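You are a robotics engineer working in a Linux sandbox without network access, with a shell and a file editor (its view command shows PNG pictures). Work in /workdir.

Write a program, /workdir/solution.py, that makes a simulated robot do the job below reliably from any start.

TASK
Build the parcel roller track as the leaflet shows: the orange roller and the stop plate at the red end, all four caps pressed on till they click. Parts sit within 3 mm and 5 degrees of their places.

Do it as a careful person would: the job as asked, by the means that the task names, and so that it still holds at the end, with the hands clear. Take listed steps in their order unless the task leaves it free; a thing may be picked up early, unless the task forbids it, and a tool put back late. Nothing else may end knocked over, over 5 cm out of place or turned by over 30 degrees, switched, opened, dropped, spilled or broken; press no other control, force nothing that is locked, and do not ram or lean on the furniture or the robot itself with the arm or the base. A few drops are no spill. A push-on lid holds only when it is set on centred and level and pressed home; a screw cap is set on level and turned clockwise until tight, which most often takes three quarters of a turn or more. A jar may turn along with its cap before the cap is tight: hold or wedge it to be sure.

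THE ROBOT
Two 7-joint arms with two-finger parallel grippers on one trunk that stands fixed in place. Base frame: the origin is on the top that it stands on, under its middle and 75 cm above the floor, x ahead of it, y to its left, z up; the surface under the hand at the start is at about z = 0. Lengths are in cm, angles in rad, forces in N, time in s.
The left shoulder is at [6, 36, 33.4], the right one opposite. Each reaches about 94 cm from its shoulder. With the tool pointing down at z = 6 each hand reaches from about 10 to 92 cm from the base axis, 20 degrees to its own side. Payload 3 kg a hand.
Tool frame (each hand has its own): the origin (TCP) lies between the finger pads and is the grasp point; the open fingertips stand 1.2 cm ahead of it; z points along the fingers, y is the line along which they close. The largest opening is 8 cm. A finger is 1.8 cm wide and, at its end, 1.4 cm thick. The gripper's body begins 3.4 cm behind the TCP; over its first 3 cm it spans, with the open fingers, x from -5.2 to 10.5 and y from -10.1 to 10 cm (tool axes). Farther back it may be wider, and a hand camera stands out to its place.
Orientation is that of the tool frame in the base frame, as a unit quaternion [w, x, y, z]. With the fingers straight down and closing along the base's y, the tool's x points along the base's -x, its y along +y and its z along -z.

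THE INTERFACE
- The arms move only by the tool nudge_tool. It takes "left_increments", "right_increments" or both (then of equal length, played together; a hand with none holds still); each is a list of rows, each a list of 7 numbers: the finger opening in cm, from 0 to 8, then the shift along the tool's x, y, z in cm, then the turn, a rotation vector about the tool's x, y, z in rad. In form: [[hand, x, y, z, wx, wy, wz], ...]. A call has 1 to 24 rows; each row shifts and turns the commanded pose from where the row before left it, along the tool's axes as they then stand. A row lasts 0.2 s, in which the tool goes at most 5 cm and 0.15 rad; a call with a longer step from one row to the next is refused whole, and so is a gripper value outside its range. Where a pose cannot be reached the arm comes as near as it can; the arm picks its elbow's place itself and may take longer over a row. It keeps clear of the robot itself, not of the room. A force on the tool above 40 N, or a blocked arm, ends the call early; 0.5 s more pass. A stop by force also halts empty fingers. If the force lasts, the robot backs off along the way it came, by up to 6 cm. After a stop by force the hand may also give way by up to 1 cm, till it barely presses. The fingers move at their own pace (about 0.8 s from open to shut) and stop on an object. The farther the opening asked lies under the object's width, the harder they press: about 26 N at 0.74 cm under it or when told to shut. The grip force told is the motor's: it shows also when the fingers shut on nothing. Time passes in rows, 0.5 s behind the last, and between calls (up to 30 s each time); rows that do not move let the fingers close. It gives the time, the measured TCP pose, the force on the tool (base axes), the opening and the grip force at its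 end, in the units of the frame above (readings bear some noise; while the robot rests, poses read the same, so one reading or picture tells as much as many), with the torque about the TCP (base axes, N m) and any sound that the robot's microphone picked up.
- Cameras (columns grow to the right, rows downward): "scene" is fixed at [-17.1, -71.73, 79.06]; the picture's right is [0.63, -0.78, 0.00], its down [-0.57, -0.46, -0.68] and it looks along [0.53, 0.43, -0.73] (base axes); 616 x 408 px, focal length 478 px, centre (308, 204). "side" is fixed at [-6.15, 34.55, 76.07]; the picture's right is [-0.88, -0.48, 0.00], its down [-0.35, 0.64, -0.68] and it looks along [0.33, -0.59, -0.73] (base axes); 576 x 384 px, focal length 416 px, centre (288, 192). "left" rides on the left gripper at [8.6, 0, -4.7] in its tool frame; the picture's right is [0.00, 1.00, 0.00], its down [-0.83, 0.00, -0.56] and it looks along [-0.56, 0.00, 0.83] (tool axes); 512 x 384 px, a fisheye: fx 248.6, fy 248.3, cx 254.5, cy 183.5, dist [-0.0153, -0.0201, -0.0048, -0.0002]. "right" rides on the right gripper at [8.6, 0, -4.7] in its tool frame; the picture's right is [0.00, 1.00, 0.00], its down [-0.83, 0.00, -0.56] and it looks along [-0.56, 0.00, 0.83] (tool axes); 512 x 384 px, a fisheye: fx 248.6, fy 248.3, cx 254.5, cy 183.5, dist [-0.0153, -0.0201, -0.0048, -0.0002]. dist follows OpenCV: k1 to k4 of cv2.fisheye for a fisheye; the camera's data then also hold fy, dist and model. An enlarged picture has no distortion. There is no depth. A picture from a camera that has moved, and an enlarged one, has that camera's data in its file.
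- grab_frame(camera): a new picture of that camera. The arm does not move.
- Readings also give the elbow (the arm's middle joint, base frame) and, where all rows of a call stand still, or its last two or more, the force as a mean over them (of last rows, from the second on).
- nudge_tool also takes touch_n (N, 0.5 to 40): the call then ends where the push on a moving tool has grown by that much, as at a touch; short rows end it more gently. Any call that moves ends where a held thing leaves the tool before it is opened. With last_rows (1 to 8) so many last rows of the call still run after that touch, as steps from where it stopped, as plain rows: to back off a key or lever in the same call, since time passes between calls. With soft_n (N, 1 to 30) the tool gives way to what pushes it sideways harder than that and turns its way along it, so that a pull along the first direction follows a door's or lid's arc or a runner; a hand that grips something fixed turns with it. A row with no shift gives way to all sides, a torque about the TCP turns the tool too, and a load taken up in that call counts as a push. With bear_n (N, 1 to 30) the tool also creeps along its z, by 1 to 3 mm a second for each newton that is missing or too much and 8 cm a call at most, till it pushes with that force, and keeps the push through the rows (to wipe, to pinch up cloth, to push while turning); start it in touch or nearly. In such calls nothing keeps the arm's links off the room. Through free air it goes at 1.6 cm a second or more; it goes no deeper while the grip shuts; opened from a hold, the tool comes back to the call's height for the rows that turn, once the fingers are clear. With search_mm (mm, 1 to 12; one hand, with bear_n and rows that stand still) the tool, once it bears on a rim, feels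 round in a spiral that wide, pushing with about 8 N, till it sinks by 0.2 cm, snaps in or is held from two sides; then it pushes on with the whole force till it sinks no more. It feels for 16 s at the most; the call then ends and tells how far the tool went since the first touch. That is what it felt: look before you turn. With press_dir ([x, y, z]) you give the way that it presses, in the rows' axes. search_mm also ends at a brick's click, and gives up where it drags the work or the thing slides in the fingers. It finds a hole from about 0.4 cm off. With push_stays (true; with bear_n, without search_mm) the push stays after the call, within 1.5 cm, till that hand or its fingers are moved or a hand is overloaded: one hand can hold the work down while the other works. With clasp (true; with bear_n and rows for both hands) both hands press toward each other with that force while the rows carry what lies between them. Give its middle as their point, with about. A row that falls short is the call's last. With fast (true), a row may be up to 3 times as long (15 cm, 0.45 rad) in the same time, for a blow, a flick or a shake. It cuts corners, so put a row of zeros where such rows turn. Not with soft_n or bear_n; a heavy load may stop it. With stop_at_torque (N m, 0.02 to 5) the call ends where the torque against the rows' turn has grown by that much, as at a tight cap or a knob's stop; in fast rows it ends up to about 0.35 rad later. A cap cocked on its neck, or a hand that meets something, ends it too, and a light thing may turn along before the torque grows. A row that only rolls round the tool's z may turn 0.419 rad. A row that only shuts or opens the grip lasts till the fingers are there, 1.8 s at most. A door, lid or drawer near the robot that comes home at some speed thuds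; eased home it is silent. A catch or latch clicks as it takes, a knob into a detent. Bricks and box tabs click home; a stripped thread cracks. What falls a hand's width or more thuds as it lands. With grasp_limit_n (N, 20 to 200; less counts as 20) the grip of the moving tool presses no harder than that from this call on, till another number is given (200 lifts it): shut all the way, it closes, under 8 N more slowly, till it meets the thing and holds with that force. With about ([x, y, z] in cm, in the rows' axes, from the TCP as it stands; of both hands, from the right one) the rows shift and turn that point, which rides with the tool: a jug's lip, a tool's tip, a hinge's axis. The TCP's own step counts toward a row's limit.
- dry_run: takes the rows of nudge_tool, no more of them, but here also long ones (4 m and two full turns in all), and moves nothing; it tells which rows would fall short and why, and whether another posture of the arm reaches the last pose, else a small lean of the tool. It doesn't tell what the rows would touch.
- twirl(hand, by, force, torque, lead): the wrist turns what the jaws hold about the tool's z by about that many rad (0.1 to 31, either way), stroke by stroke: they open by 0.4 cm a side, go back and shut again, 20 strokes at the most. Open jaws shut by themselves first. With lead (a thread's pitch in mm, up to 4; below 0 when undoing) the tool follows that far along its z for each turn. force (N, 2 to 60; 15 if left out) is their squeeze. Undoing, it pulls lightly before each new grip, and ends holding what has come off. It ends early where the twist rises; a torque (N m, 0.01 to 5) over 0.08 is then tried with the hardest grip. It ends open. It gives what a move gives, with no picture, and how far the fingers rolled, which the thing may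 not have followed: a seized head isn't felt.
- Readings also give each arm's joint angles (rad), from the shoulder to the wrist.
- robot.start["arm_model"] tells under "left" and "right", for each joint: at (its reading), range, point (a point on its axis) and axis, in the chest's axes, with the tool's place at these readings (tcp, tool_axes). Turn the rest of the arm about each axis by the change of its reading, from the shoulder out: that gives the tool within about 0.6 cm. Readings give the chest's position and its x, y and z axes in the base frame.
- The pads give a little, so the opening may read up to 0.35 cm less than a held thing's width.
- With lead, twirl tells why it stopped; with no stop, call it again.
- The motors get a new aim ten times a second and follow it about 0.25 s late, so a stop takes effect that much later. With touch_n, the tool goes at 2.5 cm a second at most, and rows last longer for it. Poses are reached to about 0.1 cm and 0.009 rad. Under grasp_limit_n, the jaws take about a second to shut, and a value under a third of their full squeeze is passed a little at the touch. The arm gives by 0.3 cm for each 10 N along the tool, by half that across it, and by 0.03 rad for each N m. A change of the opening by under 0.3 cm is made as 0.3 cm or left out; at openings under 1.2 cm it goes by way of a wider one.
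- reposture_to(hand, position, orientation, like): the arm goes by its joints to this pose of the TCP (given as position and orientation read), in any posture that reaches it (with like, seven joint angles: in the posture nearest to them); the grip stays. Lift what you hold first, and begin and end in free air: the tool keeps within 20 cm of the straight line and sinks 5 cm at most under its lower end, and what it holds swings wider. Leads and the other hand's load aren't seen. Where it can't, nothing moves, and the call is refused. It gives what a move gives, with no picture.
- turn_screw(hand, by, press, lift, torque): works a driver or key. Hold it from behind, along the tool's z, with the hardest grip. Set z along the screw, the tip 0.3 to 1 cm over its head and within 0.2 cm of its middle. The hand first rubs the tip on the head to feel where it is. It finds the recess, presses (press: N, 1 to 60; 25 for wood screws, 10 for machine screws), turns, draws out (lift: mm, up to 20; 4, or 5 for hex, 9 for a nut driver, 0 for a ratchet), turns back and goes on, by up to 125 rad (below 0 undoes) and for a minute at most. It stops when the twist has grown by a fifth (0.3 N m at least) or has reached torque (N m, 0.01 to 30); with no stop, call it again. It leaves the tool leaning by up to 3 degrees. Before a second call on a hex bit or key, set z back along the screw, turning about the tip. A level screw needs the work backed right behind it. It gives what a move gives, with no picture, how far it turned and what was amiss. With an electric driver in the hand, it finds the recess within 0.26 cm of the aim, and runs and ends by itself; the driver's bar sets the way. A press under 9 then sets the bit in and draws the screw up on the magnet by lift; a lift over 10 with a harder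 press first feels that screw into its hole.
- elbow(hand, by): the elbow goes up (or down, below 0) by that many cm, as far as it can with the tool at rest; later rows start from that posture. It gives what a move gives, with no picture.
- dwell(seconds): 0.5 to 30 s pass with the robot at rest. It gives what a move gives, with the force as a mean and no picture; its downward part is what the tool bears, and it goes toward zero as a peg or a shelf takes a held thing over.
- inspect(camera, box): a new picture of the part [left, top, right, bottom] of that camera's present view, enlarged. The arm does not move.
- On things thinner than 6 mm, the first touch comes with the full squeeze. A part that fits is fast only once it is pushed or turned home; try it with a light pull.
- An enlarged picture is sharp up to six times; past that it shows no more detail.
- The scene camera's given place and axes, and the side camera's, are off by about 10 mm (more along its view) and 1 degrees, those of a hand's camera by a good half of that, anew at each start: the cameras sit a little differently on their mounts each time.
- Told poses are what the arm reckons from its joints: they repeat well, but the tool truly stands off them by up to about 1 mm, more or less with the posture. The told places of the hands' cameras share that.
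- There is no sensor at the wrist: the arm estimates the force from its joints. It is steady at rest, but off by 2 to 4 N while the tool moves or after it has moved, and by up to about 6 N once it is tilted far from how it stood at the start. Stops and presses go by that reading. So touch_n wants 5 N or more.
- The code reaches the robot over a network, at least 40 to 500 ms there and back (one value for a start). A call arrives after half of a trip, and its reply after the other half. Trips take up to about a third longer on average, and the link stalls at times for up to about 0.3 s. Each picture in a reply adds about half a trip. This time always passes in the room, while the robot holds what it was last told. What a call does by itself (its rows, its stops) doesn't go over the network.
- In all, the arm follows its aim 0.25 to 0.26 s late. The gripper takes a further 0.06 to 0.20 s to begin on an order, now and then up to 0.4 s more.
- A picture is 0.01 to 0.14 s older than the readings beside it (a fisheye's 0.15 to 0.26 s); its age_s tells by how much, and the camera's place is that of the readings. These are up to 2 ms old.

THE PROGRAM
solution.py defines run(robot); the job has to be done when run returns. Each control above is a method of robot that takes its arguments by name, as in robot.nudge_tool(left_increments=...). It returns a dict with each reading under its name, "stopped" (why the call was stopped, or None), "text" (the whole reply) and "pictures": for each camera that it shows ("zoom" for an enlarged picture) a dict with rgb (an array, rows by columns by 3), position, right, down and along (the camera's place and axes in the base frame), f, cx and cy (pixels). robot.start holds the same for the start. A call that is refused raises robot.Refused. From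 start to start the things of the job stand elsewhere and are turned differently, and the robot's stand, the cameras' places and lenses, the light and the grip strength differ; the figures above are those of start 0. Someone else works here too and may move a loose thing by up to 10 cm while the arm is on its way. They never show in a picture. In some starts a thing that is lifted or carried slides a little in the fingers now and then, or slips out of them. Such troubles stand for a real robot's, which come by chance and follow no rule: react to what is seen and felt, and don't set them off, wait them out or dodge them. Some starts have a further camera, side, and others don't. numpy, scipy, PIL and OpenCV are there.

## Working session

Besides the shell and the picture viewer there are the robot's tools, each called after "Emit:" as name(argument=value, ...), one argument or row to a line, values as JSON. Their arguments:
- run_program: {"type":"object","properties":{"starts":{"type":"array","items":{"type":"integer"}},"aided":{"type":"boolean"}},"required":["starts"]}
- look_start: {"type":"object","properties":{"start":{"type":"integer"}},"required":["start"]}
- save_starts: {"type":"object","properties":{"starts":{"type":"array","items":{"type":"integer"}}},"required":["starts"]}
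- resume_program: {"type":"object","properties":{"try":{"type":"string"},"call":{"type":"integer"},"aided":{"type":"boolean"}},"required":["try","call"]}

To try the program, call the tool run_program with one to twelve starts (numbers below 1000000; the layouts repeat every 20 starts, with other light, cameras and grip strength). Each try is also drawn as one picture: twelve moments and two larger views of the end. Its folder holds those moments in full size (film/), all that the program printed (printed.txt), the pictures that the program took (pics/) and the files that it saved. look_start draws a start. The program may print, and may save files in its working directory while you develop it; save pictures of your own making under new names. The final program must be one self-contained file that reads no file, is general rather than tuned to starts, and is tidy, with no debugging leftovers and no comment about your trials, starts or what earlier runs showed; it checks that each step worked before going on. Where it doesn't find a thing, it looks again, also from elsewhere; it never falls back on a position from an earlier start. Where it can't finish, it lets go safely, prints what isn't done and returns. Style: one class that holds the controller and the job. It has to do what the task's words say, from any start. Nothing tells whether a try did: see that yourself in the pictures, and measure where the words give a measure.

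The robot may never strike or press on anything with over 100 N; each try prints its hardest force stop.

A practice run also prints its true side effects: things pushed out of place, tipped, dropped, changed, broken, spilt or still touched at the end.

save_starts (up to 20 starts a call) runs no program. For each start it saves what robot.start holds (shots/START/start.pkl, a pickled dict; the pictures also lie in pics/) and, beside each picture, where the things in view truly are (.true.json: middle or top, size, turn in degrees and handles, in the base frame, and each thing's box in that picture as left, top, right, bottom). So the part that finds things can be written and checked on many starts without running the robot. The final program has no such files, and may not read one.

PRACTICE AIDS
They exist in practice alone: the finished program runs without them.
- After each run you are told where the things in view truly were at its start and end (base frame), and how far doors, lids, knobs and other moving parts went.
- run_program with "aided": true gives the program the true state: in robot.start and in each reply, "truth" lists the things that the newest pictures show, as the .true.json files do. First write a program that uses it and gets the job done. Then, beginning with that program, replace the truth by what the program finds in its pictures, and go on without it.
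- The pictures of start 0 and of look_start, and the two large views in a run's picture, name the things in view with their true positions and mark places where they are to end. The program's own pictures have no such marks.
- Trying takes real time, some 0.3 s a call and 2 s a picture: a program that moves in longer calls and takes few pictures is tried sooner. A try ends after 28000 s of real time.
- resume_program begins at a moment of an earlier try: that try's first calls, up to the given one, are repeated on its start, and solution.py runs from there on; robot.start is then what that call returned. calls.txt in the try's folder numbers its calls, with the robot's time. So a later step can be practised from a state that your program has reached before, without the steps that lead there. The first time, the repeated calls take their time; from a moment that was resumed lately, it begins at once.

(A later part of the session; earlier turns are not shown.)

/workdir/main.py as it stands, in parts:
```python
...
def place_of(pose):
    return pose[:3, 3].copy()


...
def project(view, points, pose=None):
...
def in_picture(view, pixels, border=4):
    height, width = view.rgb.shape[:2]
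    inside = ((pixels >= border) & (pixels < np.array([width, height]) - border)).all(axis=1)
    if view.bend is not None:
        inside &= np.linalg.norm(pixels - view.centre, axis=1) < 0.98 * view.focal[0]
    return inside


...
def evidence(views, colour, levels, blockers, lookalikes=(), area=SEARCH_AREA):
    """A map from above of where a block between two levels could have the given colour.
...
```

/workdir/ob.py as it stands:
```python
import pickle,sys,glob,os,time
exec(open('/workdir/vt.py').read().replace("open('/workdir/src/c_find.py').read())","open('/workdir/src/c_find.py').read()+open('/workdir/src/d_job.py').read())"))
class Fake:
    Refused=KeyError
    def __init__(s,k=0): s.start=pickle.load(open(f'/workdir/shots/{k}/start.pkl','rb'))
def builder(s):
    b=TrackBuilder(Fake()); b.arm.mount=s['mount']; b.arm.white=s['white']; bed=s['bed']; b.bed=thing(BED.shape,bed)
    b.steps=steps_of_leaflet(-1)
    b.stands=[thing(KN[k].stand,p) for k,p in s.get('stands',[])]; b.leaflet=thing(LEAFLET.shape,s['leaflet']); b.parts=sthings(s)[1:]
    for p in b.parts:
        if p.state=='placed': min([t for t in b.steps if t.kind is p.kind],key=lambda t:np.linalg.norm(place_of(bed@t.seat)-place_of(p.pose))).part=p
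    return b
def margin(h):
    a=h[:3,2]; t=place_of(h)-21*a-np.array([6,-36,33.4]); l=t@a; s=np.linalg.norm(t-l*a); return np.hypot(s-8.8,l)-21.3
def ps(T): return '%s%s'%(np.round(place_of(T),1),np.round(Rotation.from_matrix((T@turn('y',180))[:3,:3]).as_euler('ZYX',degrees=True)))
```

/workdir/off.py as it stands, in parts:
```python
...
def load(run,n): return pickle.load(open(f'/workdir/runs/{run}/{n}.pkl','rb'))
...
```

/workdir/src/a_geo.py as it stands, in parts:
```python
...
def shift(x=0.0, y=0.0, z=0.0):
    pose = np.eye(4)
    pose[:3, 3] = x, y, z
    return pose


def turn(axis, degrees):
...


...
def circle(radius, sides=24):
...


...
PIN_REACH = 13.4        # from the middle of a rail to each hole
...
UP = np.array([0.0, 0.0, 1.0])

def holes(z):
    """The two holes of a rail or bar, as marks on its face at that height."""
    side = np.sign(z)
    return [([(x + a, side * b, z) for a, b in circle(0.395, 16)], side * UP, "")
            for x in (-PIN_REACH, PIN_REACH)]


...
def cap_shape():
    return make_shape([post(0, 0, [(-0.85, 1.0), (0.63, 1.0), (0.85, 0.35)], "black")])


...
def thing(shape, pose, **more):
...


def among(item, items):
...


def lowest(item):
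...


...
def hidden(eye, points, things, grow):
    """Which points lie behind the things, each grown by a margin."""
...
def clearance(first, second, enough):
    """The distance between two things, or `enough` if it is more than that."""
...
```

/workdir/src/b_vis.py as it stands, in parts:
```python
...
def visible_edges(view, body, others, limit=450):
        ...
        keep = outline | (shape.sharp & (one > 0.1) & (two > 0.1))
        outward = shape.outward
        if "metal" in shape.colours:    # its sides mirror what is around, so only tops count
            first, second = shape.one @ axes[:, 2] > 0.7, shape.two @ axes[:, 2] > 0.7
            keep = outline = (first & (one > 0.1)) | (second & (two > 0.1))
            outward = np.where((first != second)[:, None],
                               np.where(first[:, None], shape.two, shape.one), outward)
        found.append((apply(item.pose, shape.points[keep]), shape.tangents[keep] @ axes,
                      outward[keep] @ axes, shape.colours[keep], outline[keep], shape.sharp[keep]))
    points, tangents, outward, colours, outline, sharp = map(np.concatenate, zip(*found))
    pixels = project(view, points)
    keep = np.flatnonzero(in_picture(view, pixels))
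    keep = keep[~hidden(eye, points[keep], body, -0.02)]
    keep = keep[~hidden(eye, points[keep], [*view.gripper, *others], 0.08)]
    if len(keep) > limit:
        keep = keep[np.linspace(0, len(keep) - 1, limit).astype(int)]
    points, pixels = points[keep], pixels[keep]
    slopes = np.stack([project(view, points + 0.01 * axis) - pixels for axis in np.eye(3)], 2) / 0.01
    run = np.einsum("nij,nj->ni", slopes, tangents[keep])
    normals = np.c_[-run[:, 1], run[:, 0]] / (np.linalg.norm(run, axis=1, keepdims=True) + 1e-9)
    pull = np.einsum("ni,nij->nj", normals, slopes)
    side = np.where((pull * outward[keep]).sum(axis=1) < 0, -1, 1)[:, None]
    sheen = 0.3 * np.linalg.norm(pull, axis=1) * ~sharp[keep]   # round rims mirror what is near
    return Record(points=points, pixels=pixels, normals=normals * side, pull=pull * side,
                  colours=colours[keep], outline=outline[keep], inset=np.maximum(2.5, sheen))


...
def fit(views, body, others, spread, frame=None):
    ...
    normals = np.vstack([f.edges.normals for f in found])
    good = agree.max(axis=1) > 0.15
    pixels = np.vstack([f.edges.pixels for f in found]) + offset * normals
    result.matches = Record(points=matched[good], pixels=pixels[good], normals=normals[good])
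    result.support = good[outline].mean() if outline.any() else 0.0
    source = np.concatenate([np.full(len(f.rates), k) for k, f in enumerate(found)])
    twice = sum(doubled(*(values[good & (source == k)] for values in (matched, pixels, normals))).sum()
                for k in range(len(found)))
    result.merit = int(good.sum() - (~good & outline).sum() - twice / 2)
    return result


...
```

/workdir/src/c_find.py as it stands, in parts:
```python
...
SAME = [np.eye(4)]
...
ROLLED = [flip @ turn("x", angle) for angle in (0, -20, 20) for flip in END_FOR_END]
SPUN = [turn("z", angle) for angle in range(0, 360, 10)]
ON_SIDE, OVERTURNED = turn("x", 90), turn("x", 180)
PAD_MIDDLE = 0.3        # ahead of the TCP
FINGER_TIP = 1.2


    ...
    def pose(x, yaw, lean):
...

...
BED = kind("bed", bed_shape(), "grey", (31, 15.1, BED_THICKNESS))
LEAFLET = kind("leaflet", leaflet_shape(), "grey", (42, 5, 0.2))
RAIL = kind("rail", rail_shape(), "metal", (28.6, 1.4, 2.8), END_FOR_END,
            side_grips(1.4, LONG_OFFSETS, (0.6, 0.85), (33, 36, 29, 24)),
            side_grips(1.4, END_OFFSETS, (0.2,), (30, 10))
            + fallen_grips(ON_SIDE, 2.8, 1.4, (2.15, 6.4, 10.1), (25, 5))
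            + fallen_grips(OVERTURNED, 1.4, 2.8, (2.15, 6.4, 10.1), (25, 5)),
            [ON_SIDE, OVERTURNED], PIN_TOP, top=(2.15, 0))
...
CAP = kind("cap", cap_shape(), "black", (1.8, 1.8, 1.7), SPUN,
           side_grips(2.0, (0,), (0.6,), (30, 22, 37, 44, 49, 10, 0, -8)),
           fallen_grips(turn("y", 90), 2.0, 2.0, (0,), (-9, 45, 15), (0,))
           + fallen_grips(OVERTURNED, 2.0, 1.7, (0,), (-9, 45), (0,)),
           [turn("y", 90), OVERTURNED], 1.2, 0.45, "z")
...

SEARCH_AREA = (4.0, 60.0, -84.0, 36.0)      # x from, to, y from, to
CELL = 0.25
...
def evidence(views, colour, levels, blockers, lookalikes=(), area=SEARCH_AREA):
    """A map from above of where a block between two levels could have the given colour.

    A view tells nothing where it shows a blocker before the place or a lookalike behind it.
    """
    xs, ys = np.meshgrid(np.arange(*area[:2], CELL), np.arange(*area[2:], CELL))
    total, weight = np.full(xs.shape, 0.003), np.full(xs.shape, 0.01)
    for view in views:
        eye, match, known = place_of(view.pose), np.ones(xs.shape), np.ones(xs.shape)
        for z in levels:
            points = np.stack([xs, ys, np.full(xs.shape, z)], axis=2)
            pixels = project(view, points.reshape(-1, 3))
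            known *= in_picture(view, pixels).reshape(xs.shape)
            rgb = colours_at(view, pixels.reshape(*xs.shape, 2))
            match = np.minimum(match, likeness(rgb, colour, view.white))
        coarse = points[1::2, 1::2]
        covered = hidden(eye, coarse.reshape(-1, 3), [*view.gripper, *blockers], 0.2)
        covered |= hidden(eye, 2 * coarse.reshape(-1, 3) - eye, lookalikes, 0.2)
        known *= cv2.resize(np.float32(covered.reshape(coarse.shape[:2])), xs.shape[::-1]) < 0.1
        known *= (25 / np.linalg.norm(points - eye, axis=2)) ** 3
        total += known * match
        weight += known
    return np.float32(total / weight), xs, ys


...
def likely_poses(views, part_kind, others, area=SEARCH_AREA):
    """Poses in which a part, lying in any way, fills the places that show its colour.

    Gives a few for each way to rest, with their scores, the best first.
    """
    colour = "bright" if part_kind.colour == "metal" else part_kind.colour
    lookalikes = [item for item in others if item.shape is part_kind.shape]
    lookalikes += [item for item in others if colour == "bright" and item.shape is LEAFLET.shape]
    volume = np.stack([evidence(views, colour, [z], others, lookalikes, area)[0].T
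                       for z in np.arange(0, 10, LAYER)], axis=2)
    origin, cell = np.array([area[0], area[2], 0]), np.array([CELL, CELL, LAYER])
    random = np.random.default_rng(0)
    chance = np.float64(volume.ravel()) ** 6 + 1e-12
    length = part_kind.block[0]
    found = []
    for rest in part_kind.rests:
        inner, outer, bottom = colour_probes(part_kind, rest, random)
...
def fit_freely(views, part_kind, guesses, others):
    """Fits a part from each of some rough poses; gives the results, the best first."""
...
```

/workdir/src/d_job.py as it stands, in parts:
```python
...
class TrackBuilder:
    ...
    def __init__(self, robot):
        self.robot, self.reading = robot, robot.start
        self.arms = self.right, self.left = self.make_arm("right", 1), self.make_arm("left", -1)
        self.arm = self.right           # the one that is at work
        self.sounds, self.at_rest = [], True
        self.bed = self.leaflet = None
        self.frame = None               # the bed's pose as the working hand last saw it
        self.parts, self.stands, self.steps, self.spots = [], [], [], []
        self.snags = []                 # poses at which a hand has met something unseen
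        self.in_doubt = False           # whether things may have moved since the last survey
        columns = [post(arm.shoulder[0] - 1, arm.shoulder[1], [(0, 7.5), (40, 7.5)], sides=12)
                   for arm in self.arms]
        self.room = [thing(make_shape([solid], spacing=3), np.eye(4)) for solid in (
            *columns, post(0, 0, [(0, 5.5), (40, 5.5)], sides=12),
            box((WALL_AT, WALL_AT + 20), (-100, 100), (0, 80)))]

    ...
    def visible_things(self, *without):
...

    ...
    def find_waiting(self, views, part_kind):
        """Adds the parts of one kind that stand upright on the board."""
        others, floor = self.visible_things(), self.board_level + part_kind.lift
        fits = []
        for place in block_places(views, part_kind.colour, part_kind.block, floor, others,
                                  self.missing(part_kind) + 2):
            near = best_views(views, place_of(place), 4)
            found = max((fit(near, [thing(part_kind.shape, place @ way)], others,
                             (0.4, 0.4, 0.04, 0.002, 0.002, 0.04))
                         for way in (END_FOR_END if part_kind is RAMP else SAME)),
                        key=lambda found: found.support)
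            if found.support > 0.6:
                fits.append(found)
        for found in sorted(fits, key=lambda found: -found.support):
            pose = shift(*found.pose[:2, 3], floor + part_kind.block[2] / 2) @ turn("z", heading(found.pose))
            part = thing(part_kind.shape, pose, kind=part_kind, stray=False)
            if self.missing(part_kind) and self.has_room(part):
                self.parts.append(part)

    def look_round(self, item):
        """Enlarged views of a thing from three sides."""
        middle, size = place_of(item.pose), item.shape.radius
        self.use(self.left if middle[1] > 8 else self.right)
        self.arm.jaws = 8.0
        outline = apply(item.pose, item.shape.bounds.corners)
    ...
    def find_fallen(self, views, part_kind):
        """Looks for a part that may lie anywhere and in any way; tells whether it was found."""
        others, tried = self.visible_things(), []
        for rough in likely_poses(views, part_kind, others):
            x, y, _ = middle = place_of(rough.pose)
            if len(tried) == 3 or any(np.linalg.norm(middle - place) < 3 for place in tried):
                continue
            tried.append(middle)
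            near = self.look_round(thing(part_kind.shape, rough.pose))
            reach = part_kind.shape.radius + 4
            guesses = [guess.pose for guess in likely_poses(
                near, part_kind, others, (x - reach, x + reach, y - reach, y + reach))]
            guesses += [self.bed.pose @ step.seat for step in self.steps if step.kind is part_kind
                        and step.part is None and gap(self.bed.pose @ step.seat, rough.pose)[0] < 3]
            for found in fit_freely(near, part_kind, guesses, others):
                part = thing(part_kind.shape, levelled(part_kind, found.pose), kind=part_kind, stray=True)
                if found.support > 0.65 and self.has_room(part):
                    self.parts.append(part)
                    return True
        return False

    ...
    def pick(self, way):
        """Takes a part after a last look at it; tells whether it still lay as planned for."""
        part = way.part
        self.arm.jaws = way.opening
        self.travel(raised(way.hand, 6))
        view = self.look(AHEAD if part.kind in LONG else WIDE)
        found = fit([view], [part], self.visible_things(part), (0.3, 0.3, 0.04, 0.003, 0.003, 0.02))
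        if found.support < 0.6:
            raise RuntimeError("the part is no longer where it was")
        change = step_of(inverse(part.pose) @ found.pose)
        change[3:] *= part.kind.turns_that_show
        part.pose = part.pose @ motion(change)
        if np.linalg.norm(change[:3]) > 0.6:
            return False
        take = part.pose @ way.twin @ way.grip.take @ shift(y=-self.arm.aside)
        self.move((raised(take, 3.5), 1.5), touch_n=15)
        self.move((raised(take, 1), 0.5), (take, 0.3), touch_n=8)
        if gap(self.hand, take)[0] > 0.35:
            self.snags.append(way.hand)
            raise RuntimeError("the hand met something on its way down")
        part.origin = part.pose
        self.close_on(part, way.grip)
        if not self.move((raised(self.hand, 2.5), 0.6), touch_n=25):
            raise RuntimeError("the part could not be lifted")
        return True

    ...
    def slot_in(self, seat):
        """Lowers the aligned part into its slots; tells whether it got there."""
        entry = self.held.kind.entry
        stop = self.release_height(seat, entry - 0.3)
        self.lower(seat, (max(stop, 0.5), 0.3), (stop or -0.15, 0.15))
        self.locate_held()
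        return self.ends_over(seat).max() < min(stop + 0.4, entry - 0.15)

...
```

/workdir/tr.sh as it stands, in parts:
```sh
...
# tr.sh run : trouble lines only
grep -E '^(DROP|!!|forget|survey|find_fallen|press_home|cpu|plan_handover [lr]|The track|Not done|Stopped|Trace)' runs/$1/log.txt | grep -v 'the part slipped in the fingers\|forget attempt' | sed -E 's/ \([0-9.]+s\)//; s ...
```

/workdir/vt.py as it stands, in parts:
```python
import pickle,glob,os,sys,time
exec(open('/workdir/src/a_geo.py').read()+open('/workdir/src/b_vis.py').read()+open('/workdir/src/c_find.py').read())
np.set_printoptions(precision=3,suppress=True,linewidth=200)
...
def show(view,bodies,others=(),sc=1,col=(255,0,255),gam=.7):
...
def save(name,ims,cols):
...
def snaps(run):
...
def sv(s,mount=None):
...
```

```bash
cd /workdir && cat > t16.py <<'E'
exec(open('/workdir/ob.py').read())
def groups(run):
    S=snaps(run); L=[s for s in S.values()]; G=[]
    calls=pickle.load(open(f'/workdir/runs/{run}/calls.pkl','rb'))
    for i,s in enumerate(L):
        if s['why']=='close_up' and not any(st=='held' for _,_,st in s['parts']):
            if G and s['n']-G[-1][-1]['n']<9 and L[i-1] is G[-1][-1] and len(G[-1])<3: G[-1].append(s)
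            else: G.append([s])
    return S,G
if __name__=='__main__':
    for run in sys.argv[1:]:
        S,G=groups(run)
        for g in G[:34]:
            v=sv(g[0]); c=place_of(v.pose); 
            caps=[t for t in g[-1]['truth'] if 'cap' in t[0]]
            inn=[(np.round(t[1],1).tolist(),t[3]) for t in caps if all(in_picture(sv(s),project(sv(s),[t[1]]),60)[0] for s in g)]
            print(run,g[0]['n'],len(g),np.round(c,0),v.rgb.shape[:2],inn)
E
python t16.py 028_start11 028_start13 028_start14 | cut -c1-170 | awk '{k=$4$5$6$7; if(c[$1 k]++<1) print}'
```

```text
028_start11 121 3 [ 31. -22.  25.] (512, 512) [([37.1, -11.1, 1.5], 0), ([34.8, -15.5, 1.5], 0), ([34.8, -32.5, 1.5], 0)]
028_start11 264 3 [ 36. -41.  22.] (512, 512) [([34.8, -34.2, 1.5], 0)]
028_start11 279 3 [12.  0. 21.] (512, 512) []
028_start11 294 3 [ 32. -24.  21.] (512, 512) []
028_start11 309 3 [ 3. -8. 21.] (512, 512) []
028_start11 324 1 [ 32. -39.  21.] (512, 512) [([34.8, -31.4, 1.5], 0), ([34.8, -34.2, 1.5], 0)]
028_start11 493 3 [ 40. -25.  22.] (512, 512) [([34.8, -31.4, 1.5], 0), ([34.8, -34.3, 1.5], 0)]
028_start11 526 3 [ 40. -33.  23.] (512, 512) [([34.8, -34.3, 1.5], 0)]
028_start11 602 3 [ 37. -21.  23.] (512, 512) [([34.9, -31.5, 1.5], 0), ([34.6, -34.4, 1.5], 0)]
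028_start11 642 2 [12. -1. 21.] (512, 512) []
028_start11 777 3 [36. -1. 25.] (512, 512) [([37.1, -11.1, 1.5], 0), ([34.8, -15.5, 1.5], 0)]
028_start11 792 3 [12. -0. 21.] (512, 512) []
028_start11 807 2 [ 32. -25.  21.] (512, 512) [([34.9, -31.5, 1.5], 0), ([34.6, -34.4, 1.5], 0)]
028_start11 1106 3 [37.  1. 21.] (512, 512) [([30.2, 1.2, 1.5], 0)]
028_start11 1283 3 [ 36. -25.  21.] (512, 512) [([34.9, -31.5, 1.5], 0), ([34.6, -34.4, 1.5], 0)]
028_start11 1323 2 [11. -0. 21.] (512, 512) []
028_start11 1451 3 [12.  3. 21.] (512, 512) []
028_start11 1491 2 [11. -1. 21.] (512, 512) []
028_start11 1602 3 [36.  1. 21.] (512, 512) [([29.0, 0.7, 1.6], 86)]
028_start13 121 3 [ 31. -21.  24.] (512, 512) [([34.8, -10.0, 1.5], 0), ([34.2, -17.0, 1.5], 0)]
028_start13 264 3 [ 32. -27.  22.] (512, 512) []
028_start13 434 3 [ 39. -20.  22.] (512, 512) []
028_start13 584 3 [34. -4. 24.] (512, 512) [([34.8, -10.0, 1.5], 0), ([34.2, -17.0, 1.5], 0)]
028_start13 707 2 [12. -0. 20.] (512, 512) []
028_start13 732 2 [12.  0. 20.] (512, 512) []
028_start13 847 3 [13. -0. 20.] (512, 512) []
028_start13 862 2 [ 28. -33.  20.] (512, 512) [([29.4, -37.4, 7.3], 0)]
028_start13 887 2 [13.  0. 20.] (512, 512) []
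028_start13 998 3 [13.  1. 20.] (512, 512) []
028_start13 1026 2 [13. -1. 20.] (512, 512) []
028_start13 1066 3 [ 37. -40.  20.] (512, 512) [([29.4, -37.4, 7.3], 0)]
028_start13 1119 3 [12.  1. 20.] (512, 512) []
028_start13 1404 3 [12. -1. 20.] (512, 512) []
028_start14 118 3 [37. -4. 26.] (512, 512) [([34.8, -10.0, 1.5], 0), ([34.8, -15.5, 1.5], 0)]
028_start14 254 3 [ 38. -42.  23.] (512, 512) []
028_start14 412 3 [ 41. -24.  23.] (512, 512) [([33.7, -30.2, 1.5], 0)]
028_start14 489 3 [ 39. -20.  23.] (512, 512) [([34.8, -15.5, 1.5], 0), ([33.7, -30.2, 1.5], 0)]
028_start14 564 3 [37.  6. 25.] (512, 512) []
028_start14 684 3 [ 36. -40.  21.] (512, 512) []
028_start14 699 3 [36. -3. 21.] (512, 512) [([34.9, -10.0, 1.5], 0)]
028_start14 852 2 [12.  0. 21.] (512, 512) []
028_start14 877 3 [ 37. -40.  21.] (512, 512) [([29.4, -37.4, 7.3], 0)]
028_start14 998 3 [12.  1. 21.] (512, 512) []
028_start14 1285 2 [12. -0. 21.] (512, 512) []
```

```bash
cd /workdir && cat > t17.py <<'E'
exec(open('/workdir/t16.py').read().split("if __name__")[0])
def crop(v,p,half=3.2,size=250,g=.6):
    c=project(v,[p])[0]; r=half*v.focal[0]/np.linalg.norm(place_of(v.pose)-p); k=size/(2*r)
    M=np.array([[k,0,size/2-k*c[0]],[0,k,size/2-k*c[1]]]); return cv2.warpAffine(np.clip((v.rgb/255)**g*255,0,255).astype(np.uint8),M,(size,size),flags=cv2.INTER_CUBIC)
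if __name__=='__main__':
    ims=[]
    for run,n,p in (('028_start11',1283,(34.9,-31.5,1.5)),('028_start11',1602,(29,.7,1.6))):
        S,G=groups(run); g=[g for g in G if g[0]['n']==n][0]; ims+=[crop(sv(s),np.array(p),2.2,200) for s in g]
    for run,p,n0 in (('028_start13',(23.3,-26.1,4.2),687),('028_start11',(21.9,-30.7,4.0),941),('028_start12',(27.7,-30.5,3.8),1500),('028_start14',(30.4,.8,1.6),800)):
        S=snaps(run); L=[s for s in S.values() if s['why']=='look_over' and s['n']>n0][:3]; ims+=[crop(sv(s),np.array(p),5,200) for s in L]
    save('a',ims,6)
    S=snaps('028_start13'); L=[s for s in S.values() if s['why']=='look_over' and s['n']>687][:8]; save('b',[cv2.resize(show(sv(s),[]),None,fx=.62,fy=.62) for s in L],4)
E
python t17.py
```

```text
(no output)
```

View /workdir/v/a.png

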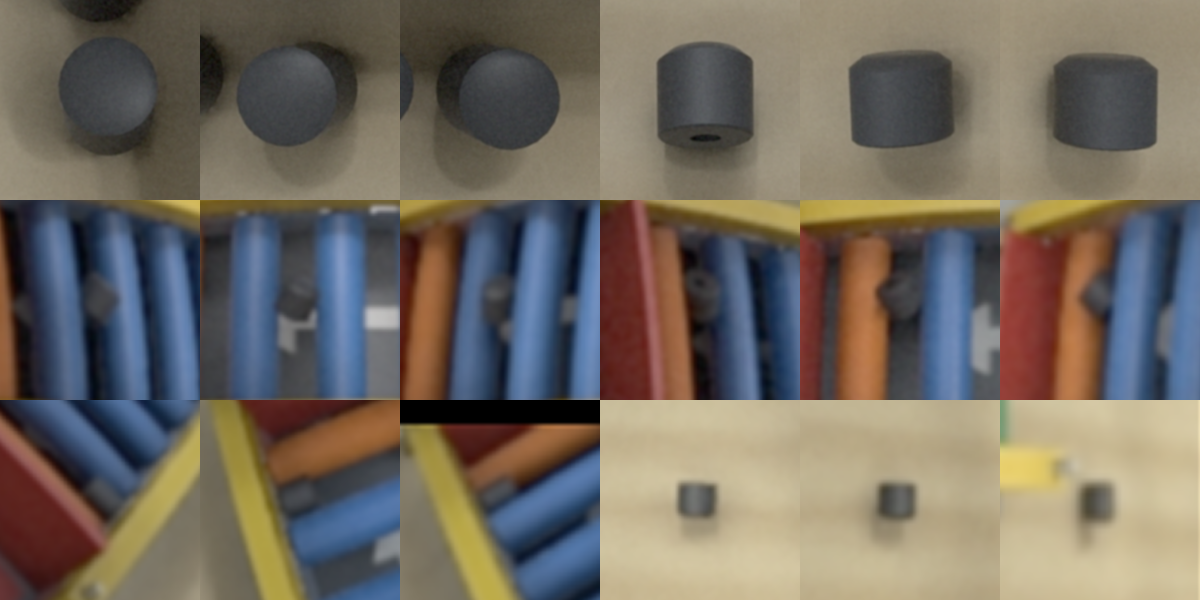

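View /workdir/v/b.png

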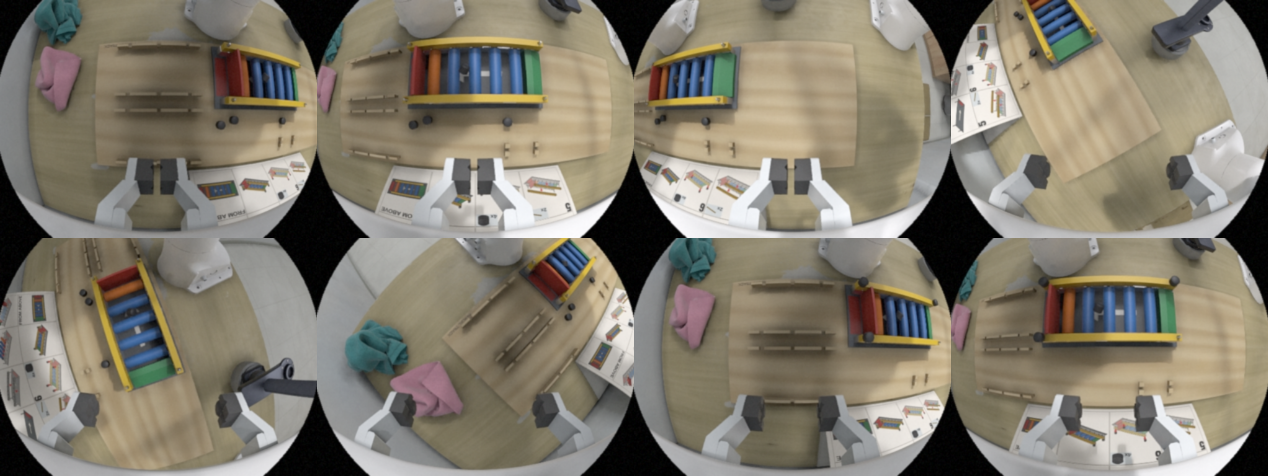

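```bash
cd /workdir && for f in runs/0{1[5-9],2[0-7]}*/log.txt; do grep -H -B3 'left the tool' $f 2>/dev/null | sed -E 's/ J\[[^]]*\]//; s/runs\///; s/\/log.txt//' | grep '#' | cut -c1-130; done | head -50; echo; grep -h '^locate_held' runs/02[5-8]*/log.txt | python -c "
import sys,re
for l in sys.stdin:
    m=re.search(r'slid\[(.*?)\]\[(.*?)\]',l); a=list(map(float,m[1].split())); b=list(map(float,m[2].split()))
    if max(map(abs,a))>0.35 or max(map(abs,b))>4: print(l[30:150].strip())
" | grep -v ramp | head -30
```

```text
019_start7-  #105 143s [29.51 -22.27 4.66][90 30 0] F[-1 0 -3] op1.39 stopped in row 12 (right hand): TOUCH
019_start7:  #110 149s [28.05 -22.18 11.20][90 30 0] F[2 1 -0] op0.00 stopped in row 17 (right hand): the held thing left the tool
020_start3-  #340 422s [32.29 6.32 2.54][0 36 0] F[-1 2 1] op1.40 
020_start3-  #341 424s [32.32 6.31 5.08][0 36 0] F[-2 2 -2] op1.40 
020_start3:  #343 426s [30.30 1.72 11.45][15 36 1] F[-0 4 -1] op0.00 stopped in row 7 (right hand): the held thing left the tool
020_start3-  #366 456s [40.61 13.13 2.54][5 36 0] F[0 1 0] op1.40 
020_start3-  #367 458s [40.65 13.08 5.03][5 36 0] F[-1 3 -4] op1.40 
020_start3:  #369 459s [40.68 13.10 9.74][5 36 0] F[0 2 -2] op0.00 stopped in row 3 (right hand): the held thing left the tool
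025_start4-  #352 440s R[40.30 -40.60 6.61][90 -0 -12] F[-2 2 -0] op5.63 
025_start4-  #353 442s R[40.30 -40.59 3.18][90 0 -12] F[-2 2 2] op5.63 
025_start4-  #354 444s R[40.29 -40.62 3.26][90 0 -12] F[-1 3 3] op4.41 
025_start4:  #355 445s R[40.31 -40.57 4.68][90 0 -12] F[2 3 10] op2.67 stopped in row 3 (right hand): the held thing left the tool
025_start6-  #118 167s R[31.66 -3.92 6.43][0 29 0] F[-1 -0 -0] op2.48 
025_start6-  #119 170s R[31.62 -3.97 2.92][0 29 0] F[-1 2 -2] op2.48 
025_start6-  #120 172s R[31.61 -3.99 2.89][-0 29 0] F[-1 1 -1] op1.39 
025_start6:  #121 174s R[31.67 -3.96 5.43][-0 29 0] F[0 0 -2] op0.00 stopped in row 6 (right hand): the held thing left the tool
027_start6-  #408 604s R[35.01 12.49 2.52][12 36 1] F[-2 1 -1] op1.39 
027_start6-  #409 606s R[34.96 12.49 5.01][12 36 1] F[-1 0 -3] op1.39 
027_start6:  #411 608s R[34.80 12.15 11.39][13 35 1] F[-2 1 -1] op0.00 stopped in row 5 (right hand): the held thing left the tool
027_start6-  #524 800s L[35.04 11.31 6.12][9 25 -1] F[3 2 1] op3.30 
027_start6-  #525 803s L[34.95 11.18 2.56][9 25 -0] F[1 2 1] op3.30 
027_start6-  #526 804s L[34.95 11.18 2.56][9 25 -0] F[1 2 1] op2.14 
027_start6:  #527 805s L[34.96 11.25 4.84][9 25 -0] F[0 2 -1] op0.00 stopped in row 5 (left hand): the held thing left the tool

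0.91/163 stop plate[23.59 -35.68 5.55] y0.2 t2.1 slid[-0.06 -0.04 0.44][0.2 0.3 0.1] T[23.6, -35.6, 5.1] y-90.0 t2
0.86/155 stop plate[23.55 -35.65 8.73] y0.3 t0.5 slid[-0.08 -0.05 0.42][0.2 0.1 0.1] T[23.6, -35.6, 8.3] y-90.0 t1
0.91/145 stop plate[23.41 -35.73 4.93] y0.1 t0.6 slid[-0.07 -0.06 0.46][0.2 0.2 0.1] T[23.4, -35.7, 4.5] y-90.0 t1
0.97/253 rail[29.49 -23.93 7.90] y89.7 t4.1 slid[0.09 0.03 0.14][0.0 -4.3 -0.3] T[29.5, -24.0, 7.7] y90.0 t4
0.95/245 rail[29.56 -23.81 10.36] y89.6 t0.5 slid[0.05 0.04 0.16][0.0 -4.4 -0.3] T[29.6, -23.9, 10.2] y90.0 t0
0.95/244 rail[29.51 -23.89 7.89] y89.7 t0.4 slid[0.05 0.01 0.13][0.0 -4.2 -0.3] T[29.5, -24.0, 7.7] y90.0 t1
84/91 stop plate[24.00 -35.52 8.49] y-0.4 t2.7 slid[-0.08 0.09 -0.18][0.0 -4.6 -0.4] T[23.9, -35.6, 8.7] y-90.0 t3
92/120 stop plate[23.38 -35.39 8.30] y-0.6 t4.0 slid[-0.02 0.09 -0.37][0.0 -4.0 -0.3] T[23.3, -35.5, 8.5] y-90.0 t1
84/93 stop plate[23.59 -35.52 8.85] y-0.4 t7.8 slid[-0.33 0.07 0.12][-0.1 5.8 -0.3] T[23.6, -35.6, 8.8] y-90.0 t7
92/114 stop plate[23.71 -35.43 4.53] y-0.0 t0.6 slid[-0.36 0.06 0.15][-0.1 6.4 -0.2] T[23.7, -35.5, 4.5] y-90.0 t0
0.96/226 blue roller[23.54 -23.75 6.00] y-0.5 t0.6 slid[-0.00 0.09 -0.85][-0.0 0.6 -0.3] T[23.6, -23.9, 6.1] y-90.0 t90
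0.95/202 blue roller[23.64 -23.92 3.27] y0.0 t0.2 slid[0.01 0.14 -0.85][0.0 0.6 -0.2] T[23.6, -24.1, 3.3] y-90.0 t90
79/87 blue roller[23.45 -28.48 3.64] y-0.7 t6.6 slid[-0.02 -0.10 0.28][0.0 -6.5 -0.9] T[23.6, -28.4, 3.3] y-90.0 t90
0.97/303 guide bar[17.67 -24.25 7.61] y90.4 t0.0 slid[-0.39 0.11 -0.13][-0.0 -0.2 0.1] T[17.8, -24.0, 7.7] y90.0 t0
1.00/291 guide bar[29.33 -24.21 7.60] y90.6 t0.2 slid[-0.36 0.08 -0.19][0.0 -0.2 0.2] T[29.5, -24.0, 7.7] y90.0 t0
0.66/49 stop plate[23.62 -35.64 4.90] y0.3 t0.9 slid[-0.16 0.05 0.51][-0.2 -1.1 0.2] T[23.7, -35.7, 4.5] y90.0 t0
0.77/107 stop plate[23.54 -35.63 8.62] y0.3 t0.1 slid[-0.17 0.04 0.52][-0.2 -1.2 0.2] T[23.6, -35.7, 8.2] y90.0 t1
.92/151 stop plate[23.54 -35.68 4.85] y0.0 t0.6 slid[-0.15 0.05 0.45][-0.2 -1.3 0.2] T[23.6, -35.7, 4.5] y90.0 t0
82/58 cap[29.81 1.21 6.21] y-0.0 t102.9 slid[0.13 -0.04 0.20][0.0 9.3 -0.0] T[29.4, 1.2, 6.2] y-74.0 t67
60/20 cap[28.97 1.22 5.91] y-180.0 t27.7 slid[0.87 0.04 0.10][0.1 -6.5 0.0] T[29.8, 1.2, 6.0] y-72.0 t33
72/105 blue roller[23.54 -15.63 7.19] y-1.3 t5.0 slid[-0.03 -0.17 0.37][0.0 -5.0 -1.2] T[23.6, -15.5, 6.7] y-91.0 t88
81/118 blue roller[23.49 -15.47 3.43] y0.0 t4.3 slid[-0.09 -0.16 0.05][-0.0 -9.4 -1.0] T[23.5, -15.4, 3.3] y-90.0 t90
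82/56 cap[29.48 0.94 6.43] y-179.8 t100.7 slid[0.36 -0.08 0.28][0.0 11.2 0.0] T[30.0, 1.0, 6.3] y-23.0 t68
9/43 cap[30.13 1.00 6.28] y0.2 t23.6 slid[0.21 -0.12 0.18][-0.8 -10.8 0.0] T[29.9, 1.1, 6.1] y-26.0 t35
66/25 cap[30.59 1.23 6.22] y-0.0 t26.6 slid[0.66 0.07 0.38][0.2 -7.5 -0.0] T[29.9, 1.2, 6.2] y-28.0 t35
.84/96 stop plate[24.12 -35.82 7.60] y-0.1 t0.6 slid[0.53 -0.07 -0.94][-0.0 -0.5 -0.2] T[24.2, -35.8, 7.6] y-90.0 t1
87/77 stop plate[23.60 -35.71 4.56] y-0.2 t0.0 slid[0.53 -0.07 -0.91][-0.0 -0.5 -0.2] T[23.6, -35.6, 4.5] y-90.0 t0
```

```bash
cd /workdir && for r in 028_start11 028_start12; do echo == $r; awk '/^DROP cap/{f=1} f' runs/$r/log.txt | grep -E '^(forget set_down|find_fallen cap True|locate_held.* cap\[(2[89]|30)\...  ?[-0-9]\.|workable_plan [lr].*put\[(29|30)\... 1)' | sed -E 's/ \([0-9.]+s\)//; s/slid\[[^]]*\]\[[^]]*\]//' | grep -v 'cap\[34\.[47]. -3' | cut -c1-190 | head -16; done; grep -l 'slid\[-0.06 -0.04 0.44\]\|slid\[-0.16 0.05 0.51\]' runs/*/log.txt
```

```text
== 028_start11
workable_plan left cap[37.03 -11.10 1.44] y0.1 t0.0 cost 2.1 take[37.03 -11.10 2.34][-180 0 0] put[29.40 1.22 2.97][180 20 0] hold[-0.00 0.00 0.90][0 -0 0]
locate_held 1.00/45 1.00/44 0.83/67 cap[29.71 1.24 6.21] y179.9 t18.4  T[29.8, 1.2, 6.1] y-40.0 t20 
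forget set_down cap[29.71 1.22 2.13] y180.0 t20.0 0.83/67 
find_fallen cap True cap[30.10 1.14 1.47] y-175.9 t0.2 T[30.2, 1.2, 1.5] y-39.0 t0
locate_held 0.92/33 0.88/26 0.82/58 cap[29.81 1.21 6.21] y-0.0 t102.9  T[29.4, 1.2, 6.2] y-74.0 t67 
forget set_down cap[29.71 1.22 2.15] y0.0 t112.0 0.82/58 
find_fallen cap True cap[28.91 0.78 1.66] y175.6 t87.5 T[29.0, 0.7, 1.6] y-88.0 t86
workable_plan right cap[28.91 0.78 1.66] y175.6 t87.5 cost 2.5 take[28.74 0.77 2.65][-179 42 -0] put[30.41 1.22 2.98][180 -11 0] hold[-0.98 0.00 0.21][0 -45 0]
locate_held 0.87/35 0.83/34 0.60/20 cap[28.97 1.22 5.91] y-180.0 t27.7  T[29.8, 1.2, 6.0] y-72.0 t33 
forget set_down cap[29.71 1.22 2.25] y180.0 t34.0 0.60/20 
find_fallen cap True cap[31.31 1.21 1.52] y-34.2 t0.3 T[31.4, 1.2, 1.5] y-69.0 t0
find_fallen cap True cap[1.18 -2.75 9.00] y-112.8 t29.2 T[17.8, -10.6, 7.3] y65.0 t0
== 028_start12
workable_plan right cap[43.51 -22.57 1.36] y-42.6 t179.6 cost 2.3 take[43.32 -22.50 2.50][157 45 -0] put[30.78 1.09 2.77][180 -23 0] hold[0.21 0.00 -1.13][-0 -45 180]
locate_held 0.94/33 0.91/26 0.82/56 cap[29.48 0.94 6.43] y-179.8 t100.7  T[30.0, 1.0, 6.3] y-23.0 t68 
forget set_down cap[29.81 1.09 2.15] y180.0 t112.0 0.82/56 
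find_fallen cap True cap[31.06 1.42 1.62] y178.0 t85.9 T[31.0, 1.5, 1.6] y-73.0 t86
forget set_down cap[29.81 -2.81 2.15] y-154.8 t112.0 0.78/71 
find_fallen cap True cap[29.13 -3.18 1.59] y-178.1 t90.8 T[29.1, -3.1, 1.6] y89.0 t90
workable_plan right cap[31.06 1.42 1.62] y178.0 t85.9 cost 2.6 take[31.20 1.45 2.61][7 41 -1] put[29.11 1.09 2.97][0 -11 0] hold[-0.98 0.00 0.21][0 -45 0]
locate_held 0.43/8 0.77/28 0.69/43 cap[30.13 1.00 6.28] y0.2 t23.6  T[29.9, 1.1, 6.1] y-26.0 t35 
forget set_down cap[29.81 1.09 2.25] y0.0 t34.0 0.69/43 
find_fallen cap True cap[30.35 1.11 1.66] y-178.0 t85.4 T[30.3, 1.2, 1.6] y-80.0 t86
workable_plan right cap[30.35 1.11 1.66] y-178.0 t85.4 cost 3.0 take[30.49 1.11 2.66][1 40 0] put[29.11 1.09 2.97][0 -11 0] hold[-0.98 0.00 0.21][0 -45 0]
locate_held 0.78/24 0.94/37 0.66/25 cap[30.59 1.23 6.22] y-0.0 t26.6  T[29.9, 1.2, 6.2] y-28.0 t35 
forget set_down cap[29.81 1.09 2.25] y0.0 t34.0 0.66/25 
find_fallen cap True cap[28.20 1.24 1.50] y-52.9 t0.1 T[28.1, 1.3, 1.5] y-33.0 t0
find_fallen cap True cap[29.13 -3.15 1.55] y-162.4 t90.9 T[29.1, -3.1, 1.6] y89.0 t90
find_fallen cap True cap[29.13 -3.16 1.62] y-42.6 t90.8 T[29.1, -3.1, 1.6] y89.0 t90
runs/025_start2/log.txt
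runs/028_start11/log.txt
```

```bash
cd /workdir && python - <<'E'
def sub(p,*pairs):
    s=open(p).read()
    for a,b in pairs:
        assert s.count(a)==1,(p,a,s.count(a)); s=s.replace(a,b)
    open(p,'w').write(s)
sub('src/a_geo.py',
('''def holes(z):
    """The two holes of a rail or bar, as marks on its face at that height."""
    side = np.sign(z)
    return [([(x + a, side * b, z) for a, b in circle(0.395, 16)], side * UP, "")
            for x in (-PIN_REACH, PIN_REACH)]
''','''def holes(z, xs=(-PIN_REACH, PIN_REACH), radius=0.395):
    """Holes for the pins, as marks on a part's face at that height."""
    side = np.sign(z)
    return [([(x + a, side * b, z) for a, b in circle(radius, 16)], side * UP, "") for x in xs]
'''),
('''(0.85, 0.35)], "black")])''','''(0.85, 0.35)], "black")],
                      holes(-0.85, [0], 0.32))'''))
sub('src/b_vis.py',
('''                      outward[keep] @ axes, shape.colours[keep], outline[keep], shape.sharp[keep]))
    points, tangents, outward, colours, outline, sharp = map(np.concatenate, zip(*found))
''','''                      outward[keep] @ axes, shape.colours[keep], outline[keep], shape.sharp[keep],
                      (one == two)[keep]))
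    points, tangents, outward, colours, outline, sharp, mark = map(np.concatenate, zip(*found))
'''),
('''outline=outline[keep], inset=np.maximum(2.5, sheen))''','''outline=outline[keep], mark=mark[keep],
                  inset=np.maximum(2.5, sheen))'''),
('''    result.merit = int(good.sum() - (~good & outline).sum() - twice / 2)''',
'''    expected = outline | np.concatenate([f.edges.mark for f in found])
    result.merit = int(good.sum() - (~good & expected).sum() - twice / 2)'''))
sub('src/c_find.py',
('''SEARCH_AREA = (4.0, 60.0, -84.0, 36.0)''','''SEARCH_AREA = (6.0, 60.0, -84.0, 36.0)'''),
('''    A view tells nothing where it shows a blocker before the place or a lookalike behind it.
    """''','''    A view tells nothing where it shows a blocker before the place or a lookalike behind it.
    For black things the bed is a lookalike wherever it lies bare.
    """
    bed = [item for item in blockers if item.shape is BED.shape and colour == "black"]'''),
('''        covered |= hidden(eye, 2 * coarse.reshape(-1, 3) - eye, lookalikes, 0.2)
''','''        beyond = 2 * coarse.reshape(-1, 3) - eye
        covered |= hidden(eye, beyond, lookalikes, 0.2)
        bare = np.flatnonzero(hidden(eye, beyond, bed, 0.2))
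        covered[bare] |= ~hidden(eye, beyond[bare], [item for item in blockers if not among(item, bed)], -0.15)
'''),
('''    lookalikes = [item for item in others if item.shape is part_kind.shape]
    lookalikes += [item for item in others if colour == "bright" and item.shape is LEAFLET.shape]
''','''    lookalikes = [item for item in others if item.shape is part_kind.shape or item.shape.radius > 20]
'''),
('''SPUN = [turn("z", angle) for angle in range(0, 360, 10)]
ON_SIDE, OVERTURNED = turn("x", 90), turn("x", 180)
''','''SPUN = [turn("z", angle) for angle in range(0, 360, 10)]
ON_SIDE, OVERTURNED = turn("x", 90), turn("x", 180)
TUMBLED = SAME + [OVERTURNED] + [turn("z", yaw) @ turn("y", tilt)
                                 for tilt in (45, 90, 135) for yaw in range(0, 360, 45)]
'''))
sub('src/d_job.py',
('''        return lowest(part) > -0.45 and \\
            all(clearance(part, other, 0) > -0.45 for other in self.visible_things())
''','''        x, y, _ = place_of(part.pose)
        return (SEARCH_AREA[0] < x < SEARCH_AREA[1] and SEARCH_AREA[2] < y < SEARCH_AREA[3]
                and lowest(part) > -0.45
                and all(clearance(part, other, 0) > -0.45 for other in self.visible_things() + self.room))
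'''),
('''        others, tried = self.visible_things(), []
        for rough in likely_poses(views, part_kind, others):
''','''        others, tried = self.visible_things() + self.room, []
        for rough in likely_poses(views, part_kind, others + self.false_leads):
'''),
('''            guesses += [self.bed.pose @ step.seat for step''','''            if part_kind is CAP and guesses:    # its colour does not tell how it is turned
                guesses += [shift(*place_of(guesses[0])) @ way for way in TUMBLED]
            guesses += [self.bed.pose @ step.seat for step'''),
('''                    self.parts.append(part)
                    return True
        return False
''','''                    self.parts.append(part)
                    return True
            self.false_leads.append(thing(part_kind.shape, rough.pose))
        if not tried:
            self.false_leads.clear()
        return False
'''),
('''        self.in_doubt = False           # whether''','''        self.false_leads = []           # where a missing part was looked for in vain
        self.in_doubt = False           # whether'''),
('''        part.origin = part.pose
''','''        part.origin = part.pose
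        self.false_leads.clear()
'''),
('''< min(stop + 0.4, entry - 0.15)''','''< min(max(stop + 0.4, 0.6), entry - 0.15)'''))
E
cat > t18.py <<'E'
exec(open('/workdir/t17.py').read().split("if __name__")[0])
def rough(run,n0,kind,nv=3):
    S=snaps(run); L=[s for s in S.values() if s['why']=='look_over' and s['n']>n0][:nv]; nxt=[s for s in S.values() if s['n']>L[-1]['n']][0]
    b=builder(nxt); t=time.time(); G=likely_poses([sv(s) for s in L],kind,b.visible_things()+b.room)
    P=[]
    for g in G:
        if all(np.linalg.norm(place_of(g.pose)-p)>3 for p,_ in P): P.append((place_of(g.pose),g.score))
    print(run,n0,'%.0fs'%(time.time()-t),' '.join('%s %.2f'%(np.round(p,1),s) for p,s in P),flush=True)
def fine(run,n,kind=CAP):
    S,G=groups(run); g=[g for g in G if g[0]['n']==n][0]; b=builder(g[0]); V=[sv(s) for s in g]; t=time.time()
    x,y=place_of(V[0].pose)[:2]; tr=min((t for t in g[-1]['truth'] if 'cap' in t[0] and not any(np.linalg.norm(place_of(p.pose)-t[1])<.8 for p in b.parts)),key=lambda t:np.hypot(t[1][0]-x+5,t[1][1]-y))
    x,y,_=tr[1]; others=b.visible_things()+b.room
    guesses=[q.pose for q in likely_poses(V,kind,others,(x-5,x+5,y-5,y+5))]; guesses+=[shift(*place_of(guesses[0]))@w for w in TUMBLED]
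    F=fit_freely(V,kind,guesses,others); fl=fit_freely(V,kind,[F[0].pose@OVERTURNED],others)[0]
    print(run,n,'%.0fs'%(time.time()-t),tr[1],tr[3],'|',' '.join('%s t%.0f %.2f/%d'%(np.round(place_of(f.pose),1),np.degrees(np.arccos(f.pose[2,2])),f.support,f.merit) for f in F[:1]+[fl]),flush=True)
if __name__=='__main__':
    print([(k.name,round(k.shape.radius,1)) for k in (BED,LEAFLET,RAIL)],[round(r.shape.radius,1) for r in builder(list(snaps('028_start13').values())[50]).room])
    for a in (('028_start13',687),('028_start11',941),('028_start12',1500),('028_start14',800)): rough(*a,CAP)
    for a in (('028_start11',1283),('028_start11',807),('028_start11',1602),('028_start14',699)): fine(*a)
E
python t18.py
```

```text
Traceback (most recent call last):
  File "/workdir/t18.py", line 1, in <module>
    exec(open('/workdir/t17.py').read().split("if __name__")[0])
    ~~~~^^^^^^^^^^^^^^^^^^^^^^^^^^^^^^^^^^^^^^^^^^^^^^^^^^^^^^^^
  File "<string>", line 1
    exec(open('/workdir/t16.py').read().split("
                                              ^
SyntaxError: unterminated string literal (detected at line 1)
```

```bash
cd /workdir && (sed '/^if __name__/,$d' t16.py; sed '1d;/^if __name__/,$d' t17.py) > fl.py && sed -i '1s/.*/exec(open("\/workdir\/fl.py").read())/' t18.py && python t18.py
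```

```text
[('bed', np.float64(17.6)), ('leaflet', np.float64(26.0)), ('rail', np.float64(14.4))] [np.float64(22.6), np.float64(22.6), np.float64(21.4), np.float64(108.2)]
028_start13 687 14s [ 11.1 -83.2   8.6] 0.68
028_start11 941 14s [ 10.6 -83.3   8.7] 0.61
028_start12 1500 14s [ 58.8 -45.7   2.8] 0.56 [ 14.1 -33.7   1. ] 0.54 [ 14.4 -43.6   1. ] 0.53
028_start14 800 13s [30.4  0.7  1.7] 0.66 [ 10.8 -83.1   8.7] 0.63
028_start11 1283 6s [34.9, -31.5, 1.5] 0 | [ 34.4 -34.4   1.5] t0 0.68/111 [ 34.4 -34.4   1.3] t180 0.68/71
028_start11 807 4s [34.9, -31.5, 1.5] 0 | [ 34.8 -31.5   1.5] t0 0.89/131 [ 34.8 -31.5   1.3] t180 0.88/105
028_start11 1602 6s [29.0, 0.7, 1.6] 86 | [28.9  0.8  1.6] t88 0.76/148 [29.1  0.8  1.6] t94 0.68/86
028_start14 699 6s [34.9, -10.0, 1.5] 0 | [ 34.9 -10.1   1.5] t1 0.76/141 [ 34.9 -10.1   1.3] t179 0.76/99
```

```bash
cd /workdir && python - <<'E'
exec(open('/workdir/fl.py').read())
ims=[]
for run,n0,p in (('028_start13',687,(23.3,-26.1,4.2)),('028_start11',941,(21.9,-30.7,4.0)),('028_start12',1500,(27.7,-30.5,3.8))):
    S=snaps(run); L=[s for s in S.values() if s['why']=='look_over' and s['n']>n0]
    k=[i for i,s in enumerate(L) if abs(s['hand'][1,3]+24)<1 and abs(s['hand'][0,3]-36)<1][0]; L=L[k-1:k+2] if k else L[:3]
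    nxt=[s for s in S.values() if s['n']>L[-1]['n']][0]; b=builder(nxt); V=[sv(s) for s in L]; O=b.visible_things()+b.room
    look=[i for i in O if i.shape is CAP.shape or i.shape.radius>20]; area=(10,40,-44,-4)
    for z in (3.5,4.5):
        e=evidence(V,'black',[z],O,look,area)[0]; im=cv2.resize(np.uint8(e*255),None,fx=2,fy=2,interpolation=0)[...,None].repeat(3,2)
        cv2.circle(im,(int((p[0]-10)*8),int((p[1]+44)*8)),12,(255,0,0),1); ims.append(im)
    print([(np.round(place_of(g.pose),1).tolist(),round(g.score,2)) for g in likely_poses(V,CAP,O,area)[::3]])
save('a',ims,6)
E
```

```text
[([15.0, -43.2, 0.9], np.float64(0.51)), ([14.4, -43.1, 0.9], np.float64(0.5)), ([14.4, -43.1, 1.0], np.float64(0.49)), ([14.8, -43.1, 0.9], np.float64(0.47))]
[([21.8, -30.4, 4.6], np.float64(0.33)), ([21.7, -30.3, 4.7], np.float64(0.32)), ([21.5, -30.8, 4.5], np.float64(0.31)), ([21.7, -31.0, 4.6], np.float64(0.3))]
[([15.5, -43.1, 2.0], np.float64(0.41)), ([15.5, -43.1, 2.1], np.float64(0.4)), ([15.6, -43.1, 2.0], np.float64(0.39)), ([15.5, -43.1, 2.3], np.float64(0.39))]
```

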